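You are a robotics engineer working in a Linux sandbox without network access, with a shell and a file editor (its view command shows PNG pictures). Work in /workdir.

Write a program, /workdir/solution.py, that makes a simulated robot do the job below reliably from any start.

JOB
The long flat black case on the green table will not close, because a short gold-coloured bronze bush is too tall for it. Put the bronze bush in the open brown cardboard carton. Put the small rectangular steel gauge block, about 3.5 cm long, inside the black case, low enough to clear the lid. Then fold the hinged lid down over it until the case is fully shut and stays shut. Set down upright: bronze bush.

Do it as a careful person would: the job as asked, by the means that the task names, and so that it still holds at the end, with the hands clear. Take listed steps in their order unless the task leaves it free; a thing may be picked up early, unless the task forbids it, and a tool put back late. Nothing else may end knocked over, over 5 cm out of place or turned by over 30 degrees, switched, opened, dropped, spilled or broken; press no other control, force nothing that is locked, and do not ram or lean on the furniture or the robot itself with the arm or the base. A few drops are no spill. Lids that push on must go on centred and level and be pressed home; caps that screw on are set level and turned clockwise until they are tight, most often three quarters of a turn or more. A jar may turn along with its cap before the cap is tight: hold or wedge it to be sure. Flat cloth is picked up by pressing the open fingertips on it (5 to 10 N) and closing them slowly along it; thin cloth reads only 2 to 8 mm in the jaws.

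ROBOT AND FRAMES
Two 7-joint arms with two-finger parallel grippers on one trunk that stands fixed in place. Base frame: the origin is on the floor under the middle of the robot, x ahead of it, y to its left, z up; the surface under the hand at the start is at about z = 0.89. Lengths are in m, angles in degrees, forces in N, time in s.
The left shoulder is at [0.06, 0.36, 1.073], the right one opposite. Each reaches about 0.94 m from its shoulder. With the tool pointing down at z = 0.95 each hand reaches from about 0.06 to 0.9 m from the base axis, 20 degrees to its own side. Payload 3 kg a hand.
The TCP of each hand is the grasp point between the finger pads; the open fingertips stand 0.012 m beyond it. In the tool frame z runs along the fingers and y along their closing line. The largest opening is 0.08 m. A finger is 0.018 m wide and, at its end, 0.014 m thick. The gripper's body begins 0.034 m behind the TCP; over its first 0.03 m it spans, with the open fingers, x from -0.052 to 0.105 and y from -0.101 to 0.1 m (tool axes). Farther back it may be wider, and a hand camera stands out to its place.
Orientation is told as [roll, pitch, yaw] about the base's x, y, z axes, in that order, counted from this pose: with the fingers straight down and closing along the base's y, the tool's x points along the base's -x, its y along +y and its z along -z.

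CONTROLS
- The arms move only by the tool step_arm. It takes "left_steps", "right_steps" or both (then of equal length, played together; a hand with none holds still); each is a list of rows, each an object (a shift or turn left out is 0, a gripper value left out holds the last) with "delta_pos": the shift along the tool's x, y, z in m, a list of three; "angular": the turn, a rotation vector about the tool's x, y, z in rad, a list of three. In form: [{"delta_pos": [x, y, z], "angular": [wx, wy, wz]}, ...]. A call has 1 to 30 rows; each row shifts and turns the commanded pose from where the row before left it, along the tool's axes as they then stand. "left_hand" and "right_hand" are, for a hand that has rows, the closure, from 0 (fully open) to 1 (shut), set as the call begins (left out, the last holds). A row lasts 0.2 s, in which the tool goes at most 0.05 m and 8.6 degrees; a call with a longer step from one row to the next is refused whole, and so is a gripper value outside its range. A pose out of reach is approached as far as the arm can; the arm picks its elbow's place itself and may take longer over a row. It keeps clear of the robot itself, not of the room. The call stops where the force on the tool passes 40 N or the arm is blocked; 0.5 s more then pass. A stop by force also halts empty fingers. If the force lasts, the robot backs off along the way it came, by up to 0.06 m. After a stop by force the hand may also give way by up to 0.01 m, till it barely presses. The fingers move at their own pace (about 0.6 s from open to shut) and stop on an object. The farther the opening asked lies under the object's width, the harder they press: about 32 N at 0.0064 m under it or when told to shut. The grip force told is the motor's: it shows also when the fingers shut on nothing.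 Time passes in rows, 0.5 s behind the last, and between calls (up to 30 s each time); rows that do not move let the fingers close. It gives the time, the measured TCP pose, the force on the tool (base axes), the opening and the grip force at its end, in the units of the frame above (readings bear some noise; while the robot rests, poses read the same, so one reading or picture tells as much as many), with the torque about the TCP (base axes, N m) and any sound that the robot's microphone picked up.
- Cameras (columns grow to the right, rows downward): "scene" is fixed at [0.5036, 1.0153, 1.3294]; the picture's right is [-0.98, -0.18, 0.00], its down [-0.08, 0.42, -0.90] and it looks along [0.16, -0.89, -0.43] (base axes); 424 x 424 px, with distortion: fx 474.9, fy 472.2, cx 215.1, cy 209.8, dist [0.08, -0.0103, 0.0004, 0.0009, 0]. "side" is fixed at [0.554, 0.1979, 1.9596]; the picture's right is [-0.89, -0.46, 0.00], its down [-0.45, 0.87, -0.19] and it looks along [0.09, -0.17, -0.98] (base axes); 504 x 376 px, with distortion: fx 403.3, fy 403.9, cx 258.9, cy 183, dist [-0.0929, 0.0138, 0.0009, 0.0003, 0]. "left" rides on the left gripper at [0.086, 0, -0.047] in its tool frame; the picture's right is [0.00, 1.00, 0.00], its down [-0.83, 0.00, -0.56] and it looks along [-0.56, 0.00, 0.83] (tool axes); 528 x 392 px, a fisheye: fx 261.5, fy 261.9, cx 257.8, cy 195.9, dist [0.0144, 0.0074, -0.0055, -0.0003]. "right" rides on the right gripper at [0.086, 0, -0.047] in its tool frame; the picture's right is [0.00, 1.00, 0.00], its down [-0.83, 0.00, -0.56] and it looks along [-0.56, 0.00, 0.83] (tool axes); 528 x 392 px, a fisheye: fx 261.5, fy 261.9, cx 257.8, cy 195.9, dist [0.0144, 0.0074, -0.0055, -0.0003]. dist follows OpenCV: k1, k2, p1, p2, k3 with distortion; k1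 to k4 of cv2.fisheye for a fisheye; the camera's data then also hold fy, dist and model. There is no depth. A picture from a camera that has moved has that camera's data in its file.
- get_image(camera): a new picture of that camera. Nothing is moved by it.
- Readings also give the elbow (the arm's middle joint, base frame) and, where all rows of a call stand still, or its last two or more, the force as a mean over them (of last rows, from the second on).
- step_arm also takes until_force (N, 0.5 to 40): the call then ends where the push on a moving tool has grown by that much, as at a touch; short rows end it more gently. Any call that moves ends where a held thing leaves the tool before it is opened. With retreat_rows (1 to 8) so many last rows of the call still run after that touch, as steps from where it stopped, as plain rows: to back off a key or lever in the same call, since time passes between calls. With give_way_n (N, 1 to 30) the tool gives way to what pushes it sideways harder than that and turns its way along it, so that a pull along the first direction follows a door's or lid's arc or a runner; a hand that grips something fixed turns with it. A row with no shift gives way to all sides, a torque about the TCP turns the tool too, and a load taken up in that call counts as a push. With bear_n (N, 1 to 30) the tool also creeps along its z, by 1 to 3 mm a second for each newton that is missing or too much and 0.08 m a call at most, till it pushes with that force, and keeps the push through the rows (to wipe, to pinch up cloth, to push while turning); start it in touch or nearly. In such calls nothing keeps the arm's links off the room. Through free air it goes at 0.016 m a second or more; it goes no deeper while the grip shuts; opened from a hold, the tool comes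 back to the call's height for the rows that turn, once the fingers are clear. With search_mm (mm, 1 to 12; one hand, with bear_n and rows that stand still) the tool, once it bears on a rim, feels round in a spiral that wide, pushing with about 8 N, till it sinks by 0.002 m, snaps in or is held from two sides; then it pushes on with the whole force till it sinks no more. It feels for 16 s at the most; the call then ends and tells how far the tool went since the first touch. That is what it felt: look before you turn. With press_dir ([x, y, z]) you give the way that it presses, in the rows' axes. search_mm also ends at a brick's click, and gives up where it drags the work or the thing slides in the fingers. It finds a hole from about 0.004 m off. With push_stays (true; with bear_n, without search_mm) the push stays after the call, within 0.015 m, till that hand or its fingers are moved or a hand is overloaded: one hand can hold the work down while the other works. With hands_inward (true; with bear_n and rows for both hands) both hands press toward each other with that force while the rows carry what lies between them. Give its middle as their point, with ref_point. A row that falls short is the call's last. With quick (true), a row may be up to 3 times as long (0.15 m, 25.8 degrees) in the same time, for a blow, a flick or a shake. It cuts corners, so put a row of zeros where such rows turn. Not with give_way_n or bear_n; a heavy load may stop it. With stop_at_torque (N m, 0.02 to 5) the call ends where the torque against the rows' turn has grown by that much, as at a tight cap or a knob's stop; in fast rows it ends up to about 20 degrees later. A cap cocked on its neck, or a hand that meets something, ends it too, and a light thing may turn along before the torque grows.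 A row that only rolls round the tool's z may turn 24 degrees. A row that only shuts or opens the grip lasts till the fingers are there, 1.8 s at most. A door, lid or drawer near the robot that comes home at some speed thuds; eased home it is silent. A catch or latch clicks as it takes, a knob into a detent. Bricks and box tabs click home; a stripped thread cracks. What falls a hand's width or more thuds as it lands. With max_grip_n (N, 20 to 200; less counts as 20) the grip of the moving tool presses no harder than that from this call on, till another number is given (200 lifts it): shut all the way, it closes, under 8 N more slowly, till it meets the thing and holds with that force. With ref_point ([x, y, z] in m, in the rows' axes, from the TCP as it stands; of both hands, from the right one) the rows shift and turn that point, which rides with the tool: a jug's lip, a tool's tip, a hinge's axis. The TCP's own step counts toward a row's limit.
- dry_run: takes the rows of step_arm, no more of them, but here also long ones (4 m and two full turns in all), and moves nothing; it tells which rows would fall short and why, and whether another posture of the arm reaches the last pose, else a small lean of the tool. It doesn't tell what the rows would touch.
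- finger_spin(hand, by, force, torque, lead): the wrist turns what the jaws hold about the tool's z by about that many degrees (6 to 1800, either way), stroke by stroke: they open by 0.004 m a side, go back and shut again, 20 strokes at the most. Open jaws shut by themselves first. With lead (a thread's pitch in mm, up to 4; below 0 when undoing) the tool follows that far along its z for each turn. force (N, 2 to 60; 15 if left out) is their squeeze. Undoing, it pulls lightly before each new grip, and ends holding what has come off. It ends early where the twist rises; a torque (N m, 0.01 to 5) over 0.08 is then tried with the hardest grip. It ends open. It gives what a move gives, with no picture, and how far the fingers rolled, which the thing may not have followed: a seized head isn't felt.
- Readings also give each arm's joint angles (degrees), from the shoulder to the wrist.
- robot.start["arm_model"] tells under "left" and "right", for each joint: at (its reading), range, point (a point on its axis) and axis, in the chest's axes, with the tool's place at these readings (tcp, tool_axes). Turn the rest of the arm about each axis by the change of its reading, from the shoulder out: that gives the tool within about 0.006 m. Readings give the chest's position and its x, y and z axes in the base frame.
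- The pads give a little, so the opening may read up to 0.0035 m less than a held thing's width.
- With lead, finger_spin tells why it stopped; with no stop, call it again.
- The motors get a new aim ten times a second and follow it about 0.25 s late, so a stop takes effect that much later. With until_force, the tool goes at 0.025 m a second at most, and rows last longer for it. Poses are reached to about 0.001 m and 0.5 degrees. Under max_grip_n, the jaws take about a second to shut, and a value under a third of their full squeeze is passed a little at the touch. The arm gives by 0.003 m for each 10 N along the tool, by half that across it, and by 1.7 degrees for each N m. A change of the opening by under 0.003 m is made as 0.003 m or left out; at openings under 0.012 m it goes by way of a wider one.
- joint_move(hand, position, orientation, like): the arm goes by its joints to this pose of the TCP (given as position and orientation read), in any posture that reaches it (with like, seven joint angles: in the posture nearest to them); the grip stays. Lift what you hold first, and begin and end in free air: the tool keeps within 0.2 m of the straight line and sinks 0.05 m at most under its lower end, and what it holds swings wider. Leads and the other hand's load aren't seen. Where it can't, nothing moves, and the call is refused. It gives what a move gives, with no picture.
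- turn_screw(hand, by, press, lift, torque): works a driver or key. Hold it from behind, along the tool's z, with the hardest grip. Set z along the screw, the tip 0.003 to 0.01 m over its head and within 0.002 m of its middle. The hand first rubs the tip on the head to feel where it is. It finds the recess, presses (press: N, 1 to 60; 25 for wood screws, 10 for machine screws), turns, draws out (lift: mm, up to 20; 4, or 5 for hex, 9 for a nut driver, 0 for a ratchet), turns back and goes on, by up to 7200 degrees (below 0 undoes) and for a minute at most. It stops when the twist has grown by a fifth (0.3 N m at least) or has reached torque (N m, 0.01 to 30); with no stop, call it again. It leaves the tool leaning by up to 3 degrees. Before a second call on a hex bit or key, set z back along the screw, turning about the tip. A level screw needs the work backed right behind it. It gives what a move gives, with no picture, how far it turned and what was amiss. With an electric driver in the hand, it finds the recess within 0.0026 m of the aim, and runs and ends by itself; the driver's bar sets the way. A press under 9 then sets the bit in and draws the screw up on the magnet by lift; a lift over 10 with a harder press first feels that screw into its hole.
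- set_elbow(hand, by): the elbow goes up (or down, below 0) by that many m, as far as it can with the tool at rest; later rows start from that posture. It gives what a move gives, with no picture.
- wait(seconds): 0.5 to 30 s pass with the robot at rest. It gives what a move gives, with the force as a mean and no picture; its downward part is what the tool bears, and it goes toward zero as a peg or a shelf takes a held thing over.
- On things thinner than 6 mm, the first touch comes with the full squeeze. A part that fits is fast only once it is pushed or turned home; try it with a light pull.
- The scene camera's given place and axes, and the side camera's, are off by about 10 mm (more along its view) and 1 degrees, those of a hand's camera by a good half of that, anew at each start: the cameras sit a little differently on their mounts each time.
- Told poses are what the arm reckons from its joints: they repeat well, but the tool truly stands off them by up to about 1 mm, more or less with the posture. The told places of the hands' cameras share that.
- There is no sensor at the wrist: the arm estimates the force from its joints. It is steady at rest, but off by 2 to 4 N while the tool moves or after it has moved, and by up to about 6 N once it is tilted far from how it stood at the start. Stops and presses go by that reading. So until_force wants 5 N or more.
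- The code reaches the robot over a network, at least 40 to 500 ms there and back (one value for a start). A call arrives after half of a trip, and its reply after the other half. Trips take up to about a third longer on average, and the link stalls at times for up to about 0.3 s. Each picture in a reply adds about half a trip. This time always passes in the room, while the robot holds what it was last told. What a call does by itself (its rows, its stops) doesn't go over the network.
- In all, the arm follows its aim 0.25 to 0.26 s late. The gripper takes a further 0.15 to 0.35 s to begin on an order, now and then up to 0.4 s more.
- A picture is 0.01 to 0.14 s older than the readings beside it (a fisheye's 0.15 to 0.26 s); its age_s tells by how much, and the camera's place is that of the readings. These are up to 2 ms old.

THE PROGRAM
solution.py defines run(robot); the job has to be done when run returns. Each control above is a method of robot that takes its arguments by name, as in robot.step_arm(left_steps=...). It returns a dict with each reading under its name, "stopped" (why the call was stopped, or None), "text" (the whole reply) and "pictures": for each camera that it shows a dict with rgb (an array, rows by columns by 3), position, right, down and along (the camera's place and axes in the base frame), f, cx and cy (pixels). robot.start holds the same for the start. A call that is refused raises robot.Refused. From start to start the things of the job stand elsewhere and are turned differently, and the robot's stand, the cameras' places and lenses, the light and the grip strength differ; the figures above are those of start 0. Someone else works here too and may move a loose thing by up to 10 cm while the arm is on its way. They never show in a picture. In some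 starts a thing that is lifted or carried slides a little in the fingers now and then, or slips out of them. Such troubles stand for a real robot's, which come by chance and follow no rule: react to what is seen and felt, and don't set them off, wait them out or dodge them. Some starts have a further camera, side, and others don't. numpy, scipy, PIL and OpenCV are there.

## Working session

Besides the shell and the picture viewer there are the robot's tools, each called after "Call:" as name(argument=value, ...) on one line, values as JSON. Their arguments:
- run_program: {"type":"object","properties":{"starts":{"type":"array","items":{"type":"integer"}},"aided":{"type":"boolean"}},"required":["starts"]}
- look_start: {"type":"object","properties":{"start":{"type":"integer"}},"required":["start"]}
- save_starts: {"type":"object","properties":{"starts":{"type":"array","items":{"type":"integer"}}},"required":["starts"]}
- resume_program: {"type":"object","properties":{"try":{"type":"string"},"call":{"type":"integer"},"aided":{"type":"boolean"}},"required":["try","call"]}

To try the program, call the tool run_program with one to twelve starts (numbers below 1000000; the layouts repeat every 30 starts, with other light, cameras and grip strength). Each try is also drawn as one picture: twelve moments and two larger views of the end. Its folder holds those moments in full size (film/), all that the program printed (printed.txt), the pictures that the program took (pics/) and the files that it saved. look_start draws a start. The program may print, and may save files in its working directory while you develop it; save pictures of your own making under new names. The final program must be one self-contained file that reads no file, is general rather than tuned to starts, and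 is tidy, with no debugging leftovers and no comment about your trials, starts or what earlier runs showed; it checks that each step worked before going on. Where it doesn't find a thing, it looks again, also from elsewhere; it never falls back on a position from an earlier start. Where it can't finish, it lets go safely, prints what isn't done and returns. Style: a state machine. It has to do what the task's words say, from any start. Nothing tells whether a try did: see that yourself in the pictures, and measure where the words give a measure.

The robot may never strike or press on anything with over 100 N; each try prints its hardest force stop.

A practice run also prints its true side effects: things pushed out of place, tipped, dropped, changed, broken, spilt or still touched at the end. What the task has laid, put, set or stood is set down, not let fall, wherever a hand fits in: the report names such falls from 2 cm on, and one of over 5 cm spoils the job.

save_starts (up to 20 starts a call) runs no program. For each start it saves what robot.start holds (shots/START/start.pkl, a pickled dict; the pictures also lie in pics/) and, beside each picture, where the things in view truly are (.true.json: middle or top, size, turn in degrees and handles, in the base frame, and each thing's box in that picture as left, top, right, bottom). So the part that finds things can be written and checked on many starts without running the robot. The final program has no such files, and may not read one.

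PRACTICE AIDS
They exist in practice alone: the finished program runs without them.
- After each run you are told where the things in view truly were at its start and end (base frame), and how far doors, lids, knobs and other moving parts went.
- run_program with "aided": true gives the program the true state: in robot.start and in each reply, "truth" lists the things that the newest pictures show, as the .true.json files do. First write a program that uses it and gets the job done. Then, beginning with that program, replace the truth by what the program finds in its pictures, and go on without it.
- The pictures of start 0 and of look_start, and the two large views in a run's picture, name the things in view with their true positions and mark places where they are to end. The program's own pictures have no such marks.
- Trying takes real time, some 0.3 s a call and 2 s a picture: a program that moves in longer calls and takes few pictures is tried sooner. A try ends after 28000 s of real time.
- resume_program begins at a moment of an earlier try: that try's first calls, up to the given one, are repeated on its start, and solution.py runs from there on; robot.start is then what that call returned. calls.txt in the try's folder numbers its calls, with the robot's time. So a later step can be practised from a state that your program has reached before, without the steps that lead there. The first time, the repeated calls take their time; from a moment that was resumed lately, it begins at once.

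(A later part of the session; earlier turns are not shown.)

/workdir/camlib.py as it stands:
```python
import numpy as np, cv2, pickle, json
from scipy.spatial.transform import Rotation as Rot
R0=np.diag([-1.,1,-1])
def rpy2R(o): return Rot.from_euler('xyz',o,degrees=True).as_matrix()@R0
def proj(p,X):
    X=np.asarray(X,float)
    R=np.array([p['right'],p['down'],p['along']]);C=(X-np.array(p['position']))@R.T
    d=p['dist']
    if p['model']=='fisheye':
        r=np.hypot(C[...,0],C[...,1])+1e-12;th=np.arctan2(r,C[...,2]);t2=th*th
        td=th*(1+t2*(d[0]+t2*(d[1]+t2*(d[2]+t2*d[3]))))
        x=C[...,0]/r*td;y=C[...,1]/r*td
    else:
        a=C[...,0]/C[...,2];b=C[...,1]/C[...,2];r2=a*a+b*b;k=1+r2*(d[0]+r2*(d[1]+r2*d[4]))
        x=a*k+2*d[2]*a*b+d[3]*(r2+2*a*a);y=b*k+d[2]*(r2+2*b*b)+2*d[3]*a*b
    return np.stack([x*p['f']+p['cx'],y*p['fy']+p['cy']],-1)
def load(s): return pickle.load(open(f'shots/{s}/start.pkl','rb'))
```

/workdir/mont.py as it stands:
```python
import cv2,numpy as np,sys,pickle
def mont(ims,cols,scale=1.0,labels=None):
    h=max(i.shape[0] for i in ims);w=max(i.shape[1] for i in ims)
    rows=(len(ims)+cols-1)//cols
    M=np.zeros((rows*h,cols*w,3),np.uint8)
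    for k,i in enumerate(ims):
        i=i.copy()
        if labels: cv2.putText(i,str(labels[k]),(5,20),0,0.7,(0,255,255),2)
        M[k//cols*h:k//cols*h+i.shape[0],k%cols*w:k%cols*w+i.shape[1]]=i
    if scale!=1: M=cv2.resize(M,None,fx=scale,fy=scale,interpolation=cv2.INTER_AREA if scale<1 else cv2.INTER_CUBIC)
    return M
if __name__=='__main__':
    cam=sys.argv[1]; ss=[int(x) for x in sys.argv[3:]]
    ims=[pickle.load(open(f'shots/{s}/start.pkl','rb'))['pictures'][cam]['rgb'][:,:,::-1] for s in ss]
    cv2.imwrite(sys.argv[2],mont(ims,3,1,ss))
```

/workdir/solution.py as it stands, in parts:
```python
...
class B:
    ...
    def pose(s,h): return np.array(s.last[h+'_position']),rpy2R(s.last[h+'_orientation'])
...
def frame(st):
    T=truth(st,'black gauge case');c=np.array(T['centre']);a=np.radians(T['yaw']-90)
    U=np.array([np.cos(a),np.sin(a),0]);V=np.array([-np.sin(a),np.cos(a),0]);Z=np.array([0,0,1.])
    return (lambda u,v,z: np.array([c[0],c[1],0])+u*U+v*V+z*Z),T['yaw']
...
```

View /workdir/pics/b.png

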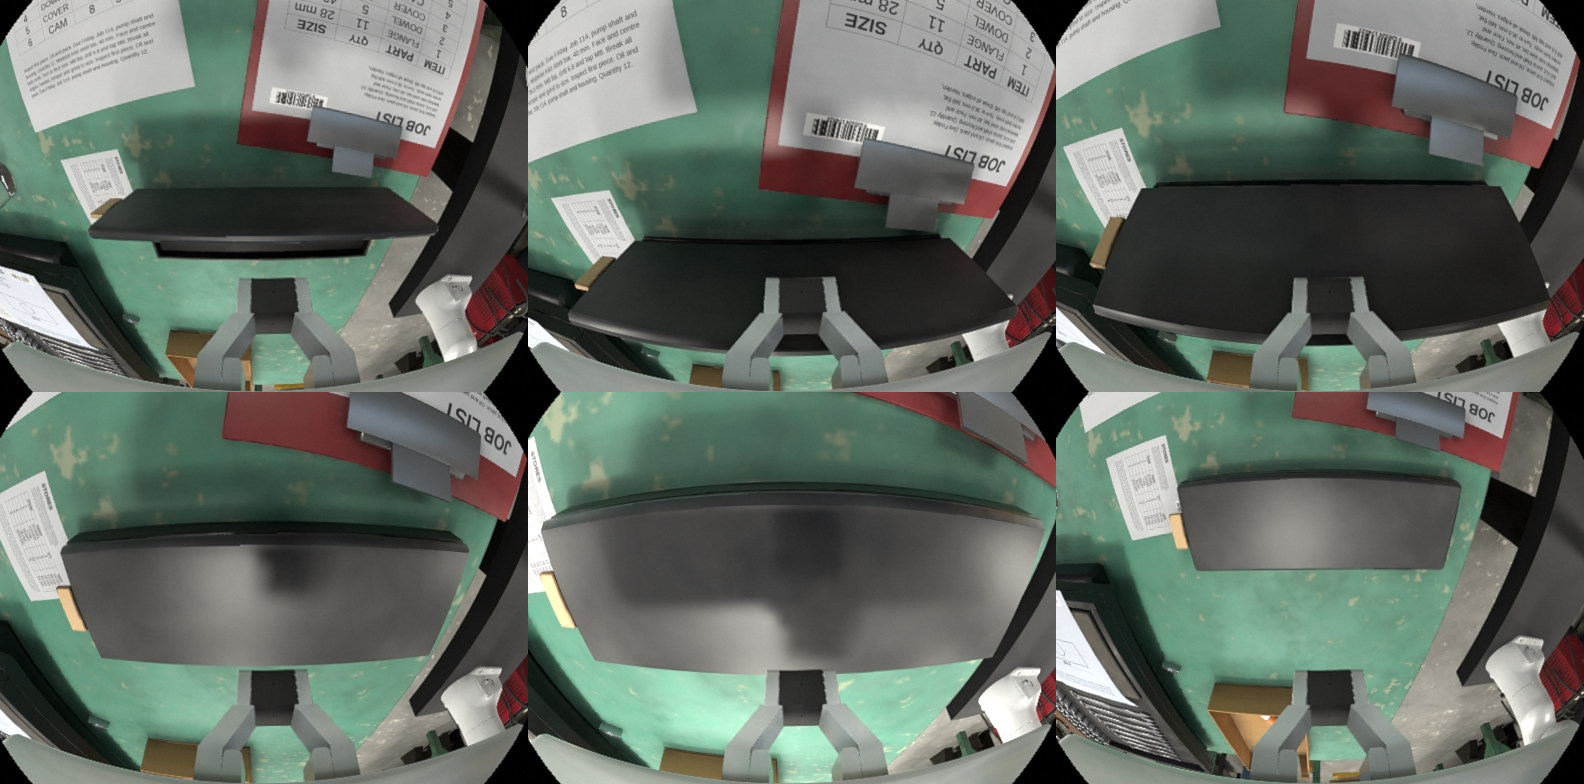

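```bash
mkdir -p /workdir/src; cd /workdir; cat > src/p1_head.py <<'E'
"""Bush into the carton, gauge block into the case, lid shut.

The hand cameras are first calibrated on the table's texture. Things are then found by fitting
their outlines to several pictures, and every move is planned against a model of the hand, the
arm's reach and the things on the table. A state machine (class Job) does the steps in order,
looks again before each one and checks it afterwards.
"""
import itertools
from dataclasses import dataclass, replace
from functools import lru_cache

import cv2
import numpy as np
from scipy.optimize import least_squares
from scipy.spatial.transform import Rotation

SIDES = ("left", "right")
UP = np.array([0.0, 0.0, 1.0])
TABLE_Z = 0.89

# Sizes of the things, in m.
CASE_SIZE = (0.28, 0.10, 0.018)
CASE_WALL, CASE_FLOOR, LID_THICKNESS = 0.006, 0.004, 0.012
CARTON_SIZE = (0.36, 0.17, 0.06)
CARTON_WALL, CARTON_FLOOR = 0.005, 0.003
BUSH_DIAMETER, BUSH_HEIGHT = 0.023, 0.025
BLOCK_LENGTH, BLOCK_SIDES = 0.035, (0.009, 0.014)

# The gripper, in m.
FULL_OPENING = 0.08
TIP_LENGTH, TIP_HALF_WIDTH = 0.012, 0.009


# ---------------------------------------------------------------- geometry

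def unit(vector):
    return vector / np.linalg.norm(vector)


def heading(degrees):
    """The level unit vector with this azimuth."""
    angle = np.radians(degrees)
    return np.array([np.cos(angle), np.sin(angle), 0.0])


def azimuth(vector):
    return float(np.degrees(np.arctan2(vector[1], vector[0])))


def wrap(degrees, period=360.0):
    return (degrees + period / 2) % period - period / 2


def level_axes(yaw):
    return np.column_stack([heading(yaw), heading(yaw + 90), UP])


def tool_axes(closing, lean=0.0):
    """Axes of a hand whose fingers close along a level line with the azimuth `closing`.

    The hand leans about that line, toward its camera's side if `lean` is positive.
    """
    y = heading(closing)
    angle = np.radians(lean)
    z = -np.cos(angle) * UP - np.sin(angle) * heading(closing + 90)
    return np.column_stack([np.cross(y, z), y, z])


@dataclass(frozen=True, eq=False)
class Pose:
    p: np.ndarray
    axes: np.ndarray

    def shifted(self, shift):
        return Pose(self.p + shift, self.axes)

    def backed(self, distance):
        return self.shifted(-distance * self.axes[:, 2])

    def to_base(self, points):
        return np.asarray(points) @ self.axes.T + self.p

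    def to_local(self, points):
        return (np.asarray(points) - self.p) @ self.axes

    def turn_to(self, other):
        return Rotation.from_matrix(self.axes.T @ other.axes).as_rotvec()

    def toward(self, other, share):
        turn = Rotation.from_rotvec(share * self.turn_to(other)).as_matrix()
        return Pose(self.p + share * (other.p - self.p), self.axes @ turn)


CUBE = np.array(list(itertools.product((-1.0, 1.0), repeat=3)))


@dataclass(frozen=True, eq=False)
class Box:
    pose: Pose
    half: np.ndarray

    @staticmethod
    def spanning(frame, low, high):
        """The box between two corners that are given in a frame."""
        low, high = np.array(low), np.array(high)
        return Box(Pose(frame.to_base((low + high) / 2), frame.axes), (high - low) / 2)

    def corners(self):
        return self.pose.to_base(CUBE * self.half)

    def distance(self, points):
        """Signed distance of points from the surface."""
        excess = np.abs(self.pose.to_local(points)) - self.half
        return np.linalg.norm(np.maximum(excess, 0), axis=-1) + np.minimum(excess.max(axis=-1), 0)
E
cat > collect.py <<'E'
import pickle
def measured(r,s):
    return Pose(np.array(r[s+'_position']),Rotation.from_euler('xyz',r[s+'_orientation'],degrees=True).as_matrix()@np.diag([-1.,1,-1]))
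def rows_between(a,b,n):
    out=[];prev=a
    for i in range(1,n+1):
        c=a.toward(b,i/n);out.append(dict(delta_pos=prev.to_local(c.p).tolist(),angular=prev.turn_to(c).tolist()));prev=c
    return out
def run(robot):
    cmd={s:measured(robot.start,s) for s in SIDES};st=dict(cmd)
    data=[(s,robot.start['pictures'][s],cmd[s].p,cmd[s].axes,robot.start['truth']) for s in SIDES]
    S={'left':np.array([.06,.36,1.073]),'right':np.array([.06,-.36,1.073])}
    def go(T):
        n=int(max(max(np.linalg.norm(T[s].p-cmd[s].p)/.045,np.degrees(np.linalg.norm(cmd[s].turn_to(T[s])))/8) for s in T))+1
        r=robot.step_arm(**{s+'_steps':rows_between(cmd[s],T[s],n) for s in T})
        for s in T:
            m=measured(r,s);e=np.linalg.norm(m.p-T[s].p)
            cmd[s]=T[s] if e<.005 else m
            if e>.003 or r['stopped']: print('short',s,e,r['stopped'])
        return r
    def pics(r,sides):
        for s in sides:
            g=robot.get_image(camera=s);m=measured(r,s)
            data.append((s,g['pictures'][s],m.p,m.axes,g['truth']))
    for turn,rad,z in ((-70,.60,1.15),(0,.66,1.13),(70,.62,1.15)):
        T={}
        for s in SIDES:
            az=azimuth(st[s].p-S[s]);p=S[s]+rad*heading(az);p[2]=z
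            T[s]=Pose(p,tool_axes(az+90+turn*(1 if s=='right' else -1)))
        # keep the hands apart
        d=T['left'].p-T['right'].p;g=np.linalg.norm(d)
        if g<.36:
            T['left']=T['left'].shifted(unit(d)*(.36-g)/2);T['right']=T['right'].shifted(-unit(d)*(.36-g)/2)
        pics(go(T),SIDES)
    blk=[t for d in data for t in d[4] if t['name']=='gauge block']
    if blk:
        b=np.array(blk[-1]['centre']);s=min(SIDES,key=lambda s:np.linalg.norm(b-S[s]));o=[x for x in SIDES if x!=s][0]
        p=S[o]+.36*heading(25 if o=='left' else -25);p[2]=1.25
        go({o:Pose(p,tool_axes(90))})
        az=azimuth(b-S[s]);rad=np.linalg.norm((b-S[s])[:2])
        for turn,z,off in ((70,1.07,.03),(0,1.05,.06),(-70,1.07,.03)):
            cl=az+90+turn*(1 if s=='right' else -1)
            p=b+off*heading(cl+90);p[2]=z
            lean=0
            if rad>.72: lean=min(35,(rad-.70)*200);p=p-heading(az)*(rad-.72)*.5
            A=Rotation.from_rotvec(-np.radians(lean)*heading(az+90)).as_matrix()@tool_axes(cl)
            pics(go({s:Pose(p,A)}),[s])
    pickle.dump((data,{k:v for k,v in robot.start.items() if k not in('pictures',)},{k:v for k,v in robot.start['pictures'].items() if k not in SIDES}),open('data.pkl','wb'))
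E
cat src/p1_head.py collect.py > solution.py
```

```text
(no output)
```

Call:
run_program(starts=[0,1,7,11,12,16], aided=true)

```text
start 0: the program ran to its end; ended at 17 s after 16 calls; force stops 0; side effects: none; picture: runs/005_start0/film.png
truly, at the start (base frame, m): bronze bush middle [0.659, -0.065, 0.906], turned 90.0 degrees; parts carton top [0.742, 0.42, 0.893], turned 93.0 degrees; gauge block middle [0.909, 0.204, 0.897], turned -111.0 degrees; gauge case top [0.659, -0.065, 0.894], turned 93.0 degrees; gauge case lid middle [0.664, -0.134, 0.955], turned to 105.0 degrees (shut 0.0, open 105.0); red clipboard clip middle [0.573, -0.182, 0.901], turned to -0.0 degrees (shut 0.0, open 28.0); red clipboard middle [0.559, -0.312, 0.896], turned 84.0 degrees; job list sheet middle [0.559, -0.325, 0.893], its own corners [[0.441, -0.449, 0.893], [0.65, -0.47, 0.893], [0.677, -0.201, 0.893], [0.468, -0.181, 0.893]], 100% lying open; black gauge case middle [0.659, -0.065, 0.899], turned 93.0 degrees; marker pen middle [0.751, 0.321, 0.902], turned 116.0 degrees; open parts carton middle [0.742, 0.42, 0.92], turned 93.0 degrees; packing list sheet middle [0.861, -0.341, 0.89], its own corners [[0.943, -0.185, 0.89], [0.73, -0.223, 0.891], [0.778, -0.497, 0.89], [0.991, -0.46, 0.89]], 100% lying open
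truly, at the end (base frame, m): bronze bush middle [0.659, -0.065, 0.906], turned 90.0 degrees; parts carton top [0.742, 0.42, 0.893], turned 93.0 degrees; gauge block middle [0.909, 0.204, 0.897], turned -111.0 degrees; gauge case top [0.659, -0.065, 0.894], turned 93.0 degrees; gauge case lid middle [0.664, -0.134, 0.955], turned to 105.0 degrees (shut 0.0, open 105.0); marker pen middle [0.751, 0.321, 0.902], turned 116.0 degrees; drawing sheet middle [1.085, 0.12, 0.975], its own corners [[1.198, 0.255, 0.966], [0.982, 0.262, 0.962], [0.972, -0.015, 0.976], [1.188, -0.023, 0.977]], 100% lying open; open parts carton middle [0.742, 0.42, 0.92], turned 93.0 degrees; chrome wrench middle [1.099, 0.307, 0.959], turned -180.0 degrees; chrome wrench middle [1.099, 0.346, 0.959], turned -180.0 degrees; stores slip middle [0.859, -0.098, 0.89], its own corners [[0.912, -0.146, 0.89], [0.896, -0.037, 0.89], [0.807, -0.049, 0.89], [0.823, -0.158, 0.89]], 100% lying open; black gauge case middle [0.659, -0.065, 0.899], turned 93.0 degrees; chrome wrench middle [1.099, 0.385, 0.959], turned -180.0 degrees; foam tray insert middle [1.17, 0.108, 0.965], turned 89.0 degrees; chrome wrench middle [1.099, 0.424, 0.959], turned -180.0 degrees; socket set tray middle [1.17, 0.305, 0.956], turned 89.0 degrees
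truly, parts that move: gauge case lid turns from 0 (shut) to 105 (open) degrees: 105 at the start, 105 to 105 on the way, 105 at the end; red clipboard clip turns from 0 (shut) to 28 (open) degrees: -0 at the start, -0 to -0 on the way, -0 at the end

start 1: the program ran to its end; ended at 19 s after 16 calls; force stops 0; side effects: none; picture: runs/005_start1/film.png
truly, at the start (base frame, m): bronze bush middle [0.659, -0.065, 0.906], turned 90.0 degrees; parts carton top [0.751, 0.457, 0.893], turned 75.0 degrees; gauge block middle [0.734, -0.161, 0.897], turned -43.0 degrees; gauge case top [0.659, -0.065, 0.894], turned 93.0 degrees; gauge case lid middle [0.664, -0.134, 0.955], turned to 105.0 degrees (shut 0.0, open 105.0); job list sheet middle [0.559, -0.325, 0.893], its own corners [[0.441, -0.45, 0.893], [0.65, -0.47, 0.893], [0.677, -0.201, 0.893], [0.468, -0.181, 0.893]], 100% lying open; red clipboard middle [0.559, -0.313, 0.896], turned 84.0 degrees; red clipboard clip middle [0.573, -0.182, 0.901], turned to -0.0 degrees (shut 0.0, open 28.0); black gauge case middle [0.659, -0.065, 0.899], turned 93.0 degrees; marker pen middle [0.73, 0.359, 0.902], turned 98.0 degrees
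truly, at the end (base frame, m): bronze bush middle [0.659, -0.065, 0.906], turned 90.0 degrees; parts carton top [0.751, 0.457, 0.893], turned 75.0 degrees; gauge block middle [0.734, -0.161, 0.897], turned -43.0 degrees; gauge case top [0.659, -0.065, 0.894], turned 93.0 degrees; gauge case lid middle [0.664, -0.134, 0.955], turned to 105.0 degrees (shut 0.0, open 105.0); black gauge case middle [0.659, -0.065, 0.899], turned 93.0 degrees; red clipboard clip middle [0.573, -0.182, 0.901], turned to -0.0 degrees (shut 0.0, open 28.0); stores slip middle [0.859, -0.098, 0.89], its own corners [[0.912, -0.146, 0.89], [0.896, -0.037, 0.89], [0.807, -0.05, 0.89], [0.823, -0.159, 0.89]], 100% lying open; red clipboard middle [0.559, -0.313, 0.896], turned 84.0 degrees; job list sheet middle [0.559, -0.325, 0.893], its own corners [[0.441, -0.45, 0.893], [0.65, -0.47, 0.893], [0.677, -0.201, 0.893], [0.468, -0.181, 0.893]], 100% lying open; packing list sheet middle [0.86, -0.342, 0.89], its own corners [[0.943, -0.185, 0.89], [0.73, -0.223, 0.891], [0.778, -0.498, 0.89], [0.991, -0.46, 0.89]], 100% lying open; lid middle [1.051, -0.121, 1.09], turned 90.0 degrees; water bottle middle [1.051, -0.121, 0.991], turned 90.0 degrees
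truly, parts that move: gauge case lid turns from 0 (shut) to 105 (open) degrees: 105 at the start, 105 to 105 on the way, 105 at the end; red clipboard clip turns from 0 (shut) to 28 (open) degrees: -0 at the start, -0 to -0 on the way, -0 at the end

start 7: the program ran to its end; ended at 18 s after 16 calls; force stops 0; side effects: none; picture: runs/005_start7/film.png
truly, at the start (base frame, m): bronze bush middle [0.659, -0.065, 0.906], turned 90.0 degrees; parts carton top [0.696, 0.291, 0.893], turned 177.0 degrees; gauge block middle [0.784, -0.153, 0.897], turned -172.0 degrees; gauge case top [0.659, -0.065, 0.894], turned 93.0 degrees; gauge case lid middle [0.664, -0.134, 0.955], turned to 105.0 degrees (shut 0.0, open 105.0); red clipboard clip middle [0.573, -0.182, 0.901], turned to -0.0 degrees (shut 0.0, open 28.0); red clipboard middle [0.559, -0.312, 0.896], turned 84.0 degrees; job list sheet middle [0.559, -0.325, 0.893], its own corners [[0.441, -0.449, 0.893], [0.65, -0.47, 0.893], [0.677, -0.201, 0.893], [0.468, -0.181, 0.893]], 100% lying open; open parts carton middle [0.696, 0.291, 0.92], turned 177.0 degrees; black gauge case middle [0.659, -0.065, 0.899], turned 93.0 degrees; marker pen middle [0.796, 0.291, 0.902], turned -160.0 degrees
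truly, at the end (base frame, m): bronze bush middle [0.659, -0.065, 0.906], turned 90.0 degrees; parts carton top [0.696, 0.291, 0.893], turned 177.0 degrees; gauge block middle [0.784, -0.153, 0.897], turned -172.0 degrees; gauge case top [0.659, -0.065, 0.894], turned 93.0 degrees; gauge case lid middle [0.664, -0.134, 0.955], turned to 105.0 degrees (shut 0.0, open 105.0); black gauge case middle [0.659, -0.065, 0.899], turned 93.0 degrees; stores slip middle [0.859, -0.098, 0.89], its own corners [[0.912, -0.146, 0.89], [0.896, -0.037, 0.89], [0.807, -0.049, 0.89], [0.823, -0.158, 0.89]], 100% lying open; red clipboard clip middle [0.573, -0.182, 0.901], turned to -0.0 degrees (shut 0.0, open 28.0); packing list sheet middle [0.861, -0.341, 0.89], its own corners [[0.943, -0.185, 0.89], [0.73, -0.223, 0.891], [0.778, -0.497, 0.89], [0.991, -0.46, 0.89]], 100% lying open; lid middle [1.051, -0.12, 1.09], turned 90.0 degrees; red clipboard middle [0.559, -0.312, 0.896], turned 84.0 degrees; water bottle middle [1.051, -0.12, 0.991], turned 90.0 degrees; job list sheet middle [0.559, -0.325, 0.893], its own corners [[0.441, -0.449, 0.893], [0.65, -0.47, 0.893], [0.677, -0.201, 0.893], [0.468, -0.181, 0.893]], 100% lying open; drawing sheet middle [1.085, 0.12, 0.975], its own corners [[1.198, 0.255, 0.966], [0.982, 0.262, 0.962], [0.972, -0.015, 0.976], [1.188, -0.023, 0.977]], 100% lying open; yellow note middle [1.16, -0.169, 0.891], its own corners [[1.2, -0.222, 0.89], [1.194, -0.112, 0.891], [1.119, -0.116, 0.89], [1.125, -0.225, 0.89]], 100% lying open
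truly, parts that move: gauge case lid turns from 0 (shut) to 105 (open) degrees: 105 at the start, 105 to 105 on the way, 105 at the end; red clipboard clip turns from 0 (shut) to 28 (open) degrees: -0 at the start, -0 to -0 on the way, -0 at the end

start 11: the program ran to its end; ended at 18 s after 16 calls; force stops 0; side effects: none; picture: runs/005_start11/film.png
truly, at the start (base frame, m): bronze bush middle [0.42, -0.513, 0.906], turned 45.0 degrees; parts carton top [0.745, -0.139, 0.893], turned 1.0 degrees; gauge block middle [0.632, -0.492, 0.897], turned -151.0 degrees; gauge case top [0.42, -0.513, 0.894], turned 48.0 degrees; gauge case lid middle [0.375, -0.564, 0.955], turned to 105.0 degrees (shut 0.0, open 105.0); black gauge case middle [0.42, -0.513, 0.899], turned 48.0 degrees; red clipboard clip middle [0.276, -0.534, 0.901], turned to -0.0 degrees (shut 0.0, open 28.0); marker pen middle [0.645, -0.146, 0.902], turned 24.0 degrees; stores slip middle [0.538, -0.677, 0.89], its own corners [[0.541, -0.748, 0.89], [0.607, -0.66, 0.89], [0.535, -0.606, 0.89], [0.469, -0.694, 0.89]], 100% lying open; open parts carton middle [0.745, -0.139, 0.92], turned 1.0 degrees; lid middle [0.657, -0.828, 1.09], turned 45.0 degrees; red clipboard middle [0.174, -0.616, 0.896], turned 39.0 degrees; job list sheet middle [0.165, -0.625, 0.893], its own corners [[-0.006, -0.63, 0.893], [0.127, -0.792, 0.893], [0.336, -0.621, 0.893], [0.203, -0.459, 0.893]], 100% lying open
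truly, at the end (base frame, m): bronze bush middle [0.42, -0.513, 0.906], turned 45.0 degrees; parts carton top [0.745, -0.139, 0.893], turned 1.0 degrees; gauge block middle [0.632, -0.492, 0.897], turned -151.0 degrees; gauge case top [0.42, -0.513, 0.894], turned 48.0 degrees; gauge case lid middle [0.375, -0.564, 0.955], turned to 105.0 degrees (shut 0.0, open 105.0); black gauge case middle [0.42, -0.513, 0.899], turned 48.0 degrees; stores slip middle [0.538, -0.677, 0.89], its own corners [[0.541, -0.748, 0.89], [0.607, -0.66, 0.89], [0.535, -0.606, 0.89], [0.469, -0.694, 0.89]], 100% lying open; drawing sheet middle [0.852, -0.683, 0.975], its own corners [[1.027, -0.667, 0.966], [0.879, -0.509, 0.962], [0.676, -0.699, 0.976], [0.824, -0.857, 0.977]], 100% lying open; marker pen middle [0.645, -0.146, 0.902], turned 24.0 degrees; lid middle [0.657, -0.828, 1.09], turned 45.0 degrees; water bottle middle [0.657, -0.828, 0.991], turned 45.0 degrees; open parts carton middle [0.745, -0.139, 0.92], turned 1.0 degrees; chrome wrench middle [0.994, -0.56, 0.959], turned 135.0 degrees; foam tray insert middle [0.904, -0.751, 0.965], turned 44.0 degrees; chrome wrench middle [1.022, -0.533, 0.959], turned 135.0 degrees; chrome wrench middle [1.05, -0.505, 0.959], turned 135.0 degrees
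truly, parts that move: gauge case lid turns from 0 (shut) to 105 (open) degrees: 105 at the start, 105 to 105 on the way, 105 at the end; red clipboard clip turns from 0 (shut) to 28 (open) degrees: -0 at the start, -0 to -0 on the way, -0 at the end

start 12: the program ran to its end; ended at 21 s after 16 calls; force stops 0; side effects: none; picture: runs/005_start12/film.png
truly, at the start (base frame, m): bronze bush middle [0.659, -0.015, 0.906], turned 90.0 degrees; parts carton top [0.573, 0.271, 0.893], turned 68.0 degrees; gauge block middle [0.924, 0.032, 0.897], turned -160.0 degrees; gauge case top [0.659, -0.015, 0.894], turned 93.0 degrees; gauge case lid middle [0.664, -0.084, 0.955], turned to 105.0 degrees (shut 0.0, open 105.0); open parts carton middle [0.573, 0.271, 0.92], turned 68.0 degrees; marker pen middle [0.541, 0.177, 0.902], turned 91.0 degrees; red clipboard clip middle [0.573, -0.132, 0.901], turned to -0.0 degrees (shut 0.0, open 28.0); red clipboard middle [0.559, -0.262, 0.896], turned 84.0 degrees; job list sheet middle [0.559, -0.275, 0.893], its own corners [[0.441, -0.399, 0.893], [0.65, -0.42, 0.893], [0.677, -0.151, 0.893], [0.468, -0.131, 0.893]], 100% lying open; black gauge case middle [0.659, -0.015, 0.899], turned 93.0 degrees
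truly, at the end (base frame, m): bronze bush middle [0.659, -0.015, 0.906], turned 90.0 degrees; parts carton top [0.573, 0.271, 0.893], turned 68.0 degrees; gauge block middle [0.924, 0.032, 0.897], turned -160.0 degrees; gauge case top [0.659, -0.015, 0.894], turned 93.0 degrees; gauge case lid middle [0.664, -0.084, 0.955], turned to 105.0 degrees (shut 0.0, open 105.0); stores slip middle [0.859, -0.048, 0.89], its own corners [[0.912, -0.096, 0.89], [0.896, 0.013, 0.89], [0.807, 0.001, 0.89], [0.823, -0.108, 0.89]], 100% lying open; black gauge case middle [0.659, -0.015, 0.899], turned 93.0 degrees; lid middle [1.051, -0.07, 1.09], turned 90.0 degrees; water bottle middle [1.051, -0.07, 0.991], turned 90.0 degrees; drawing sheet middle [1.085, 0.17, 0.975], its own corners [[1.198, 0.305, 0.966], [0.982, 0.312, 0.962], [0.972, 0.035, 0.976], [1.188, 0.027, 0.977]], 100% lying open; red clipboard clip middle [0.573, -0.132, 0.901], turned to -0.0 degrees (shut 0.0, open 28.0); marker pen middle [0.541, 0.177, 0.902], turned 91.0 degrees; open parts carton middle [0.573, 0.271, 0.92], turned 68.0 degrees; packing list sheet middle [0.861, -0.291, 0.89], its own corners [[0.943, -0.135, 0.89], [0.73, -0.173, 0.891], [0.778, -0.447, 0.89], [0.991, -0.41, 0.89]], 100% lying open; foam tray insert middle [1.17, 0.158, 0.965], turned 89.0 degrees; yellow note middle [1.16, -0.119, 0.891], its own corners [[1.2, -0.172, 0.89], [1.194, -0.062, 0.891], [1.119, -0.066, 0.89], [1.125, -0.175, 0.89]], 100% lying open
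truly, parts that move: gauge case lid turns from 0 (shut) to 105 (open) degrees: 105 at the start, 105 to 105 on the way, 105 at the end; red clipboard clip turns from 0 (shut) to 28 (open) degrees: -0 at the start, -0 to -0 on the way, -0 at the end

start 16: the program ran to its end; ended at 24 s after 16 calls; force stops 0; side effects: none; picture: runs/005_start16/film.png
truly, at the start (base frame, m): bronze bush middle [0.709, -0.065, 0.906], turned 90.0 degrees; parts carton top [0.719, 0.4, 0.893], turned -80.0 degrees; gauge block middle [0.898, -0.171, 0.897], turned 115.0 degrees; gauge case top [0.709, -0.065, 0.894], turned 93.0 degrees; gauge case lid middle [0.714, -0.134, 0.955], turned to 105.0 degrees (shut 0.0, open 105.0); job list sheet middle [0.609, -0.325, 0.893], its own corners [[0.491, -0.449, 0.893], [0.7, -0.47, 0.893], [0.727, -0.201, 0.893], [0.518, -0.181, 0.893]], 100% lying open; red clipboard middle [0.609, -0.312, 0.896], turned 84.0 degrees; red clipboard clip middle [0.623, -0.182, 0.901], turned to -0.0 degrees (shut 0.0, open 28.0); open parts carton middle [0.719, 0.4, 0.92], turned -80.0 degrees; black gauge case middle [0.709, -0.065, 0.899], turned 93.0 degrees; packing list sheet middle [0.911, -0.341, 0.89], its own corners [[0.993, -0.185, 0.89], [0.78, -0.223, 0.891], [0.828, -0.497, 0.89], [1.041, -0.46, 0.89]], 100% lying open; marker pen middle [0.697, 0.498, 0.902], turned -57.0 degrees
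truly, at the end (base frame, m): bronze bush middle [0.709, -0.065, 0.906], turned 90.0 degrees; parts carton top [0.719, 0.4, 0.893], turned -80.0 degrees; gauge block middle [0.898, -0.171, 0.897], turned 115.0 degrees; gauge case top [0.709, -0.065, 0.894], turned 93.0 degrees; gauge case lid middle [0.714, -0.134, 0.955], turned to 105.0 degrees (shut 0.0, open 105.0); stores slip middle [0.909, -0.098, 0.89], its own corners [[0.962, -0.146, 0.89], [0.946, -0.037, 0.89], [0.857, -0.049, 0.89], [0.873, -0.158, 0.89]], 100% lying open; black gauge case middle [0.709, -0.065, 0.899], turned 93.0 degrees; packing list sheet middle [0.911, -0.341, 0.89], its own corners [[0.993, -0.185, 0.89], [0.78, -0.223, 0.891], [0.828, -0.497, 0.89], [1.041, -0.46, 0.89]], 100% lying open; lid middle [1.101, -0.12, 1.09], turned 90.0 degrees; water bottle middle [1.101, -0.12, 0.991], turned 90.0 degrees; red clipboard middle [0.609, -0.312, 0.896], turned 84.0 degrees; job list sheet middle [0.609, -0.325, 0.893], its own corners [[0.491, -0.449, 0.893], [0.7, -0.47, 0.893], [0.727, -0.201, 0.893], [0.518, -0.181, 0.893]], 100% lying open; yellow note middle [1.21, -0.169, 0.891], its own corners [[1.25, -0.222, 0.89], [1.244, -0.112, 0.891], [1.169, -0.116, 0.89], [1.175, -0.225, 0.89]], 100% lying open; drawing sheet middle [1.135, 0.12, 0.975], its own corners [[1.248, 0.255, 0.966], [1.032, 0.262, 0.962], [1.022, -0.015, 0.976], [1.238, -0.023, 0.977]], 100% lying open
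truly, parts that move: gauge case lid turns from 0 (shut) to 105 (open) degrees: 105 at the start, 105 to 105 on the way, 105 at the end; red clipboard clip turns from 0 (shut) to 28 (open) degrees: -0 at the start, -0 to -0 on the way, -0 at the end
```

```bash
cd /workdir; cat runs/005_*/printed.txt; mkdir -p data; for d in runs/005_start*; do cp $d/data.pkl data/s${d##*start}.pkl; done; python3 - <<'E'
from camlib import *
from mont import mont
D=pickle.load(open('data/s12.pkl','rb'))[0];D2=pickle.load(open('data/s7.pkl','rb'))[0]
ims=[d[1]['rgb'][:,:,::-1] for d in D[2:]+D2[-3:]]
cv2.imwrite('pics/b.png',mont(ims,3))
print([d[1]['age_s'] for d in D])
E
```

```text
[0.226, 0.212, 0.207, 0.204, 0.226, 0.202, 0.225, 0.192, 0.213, 0.226, 0.211]
```

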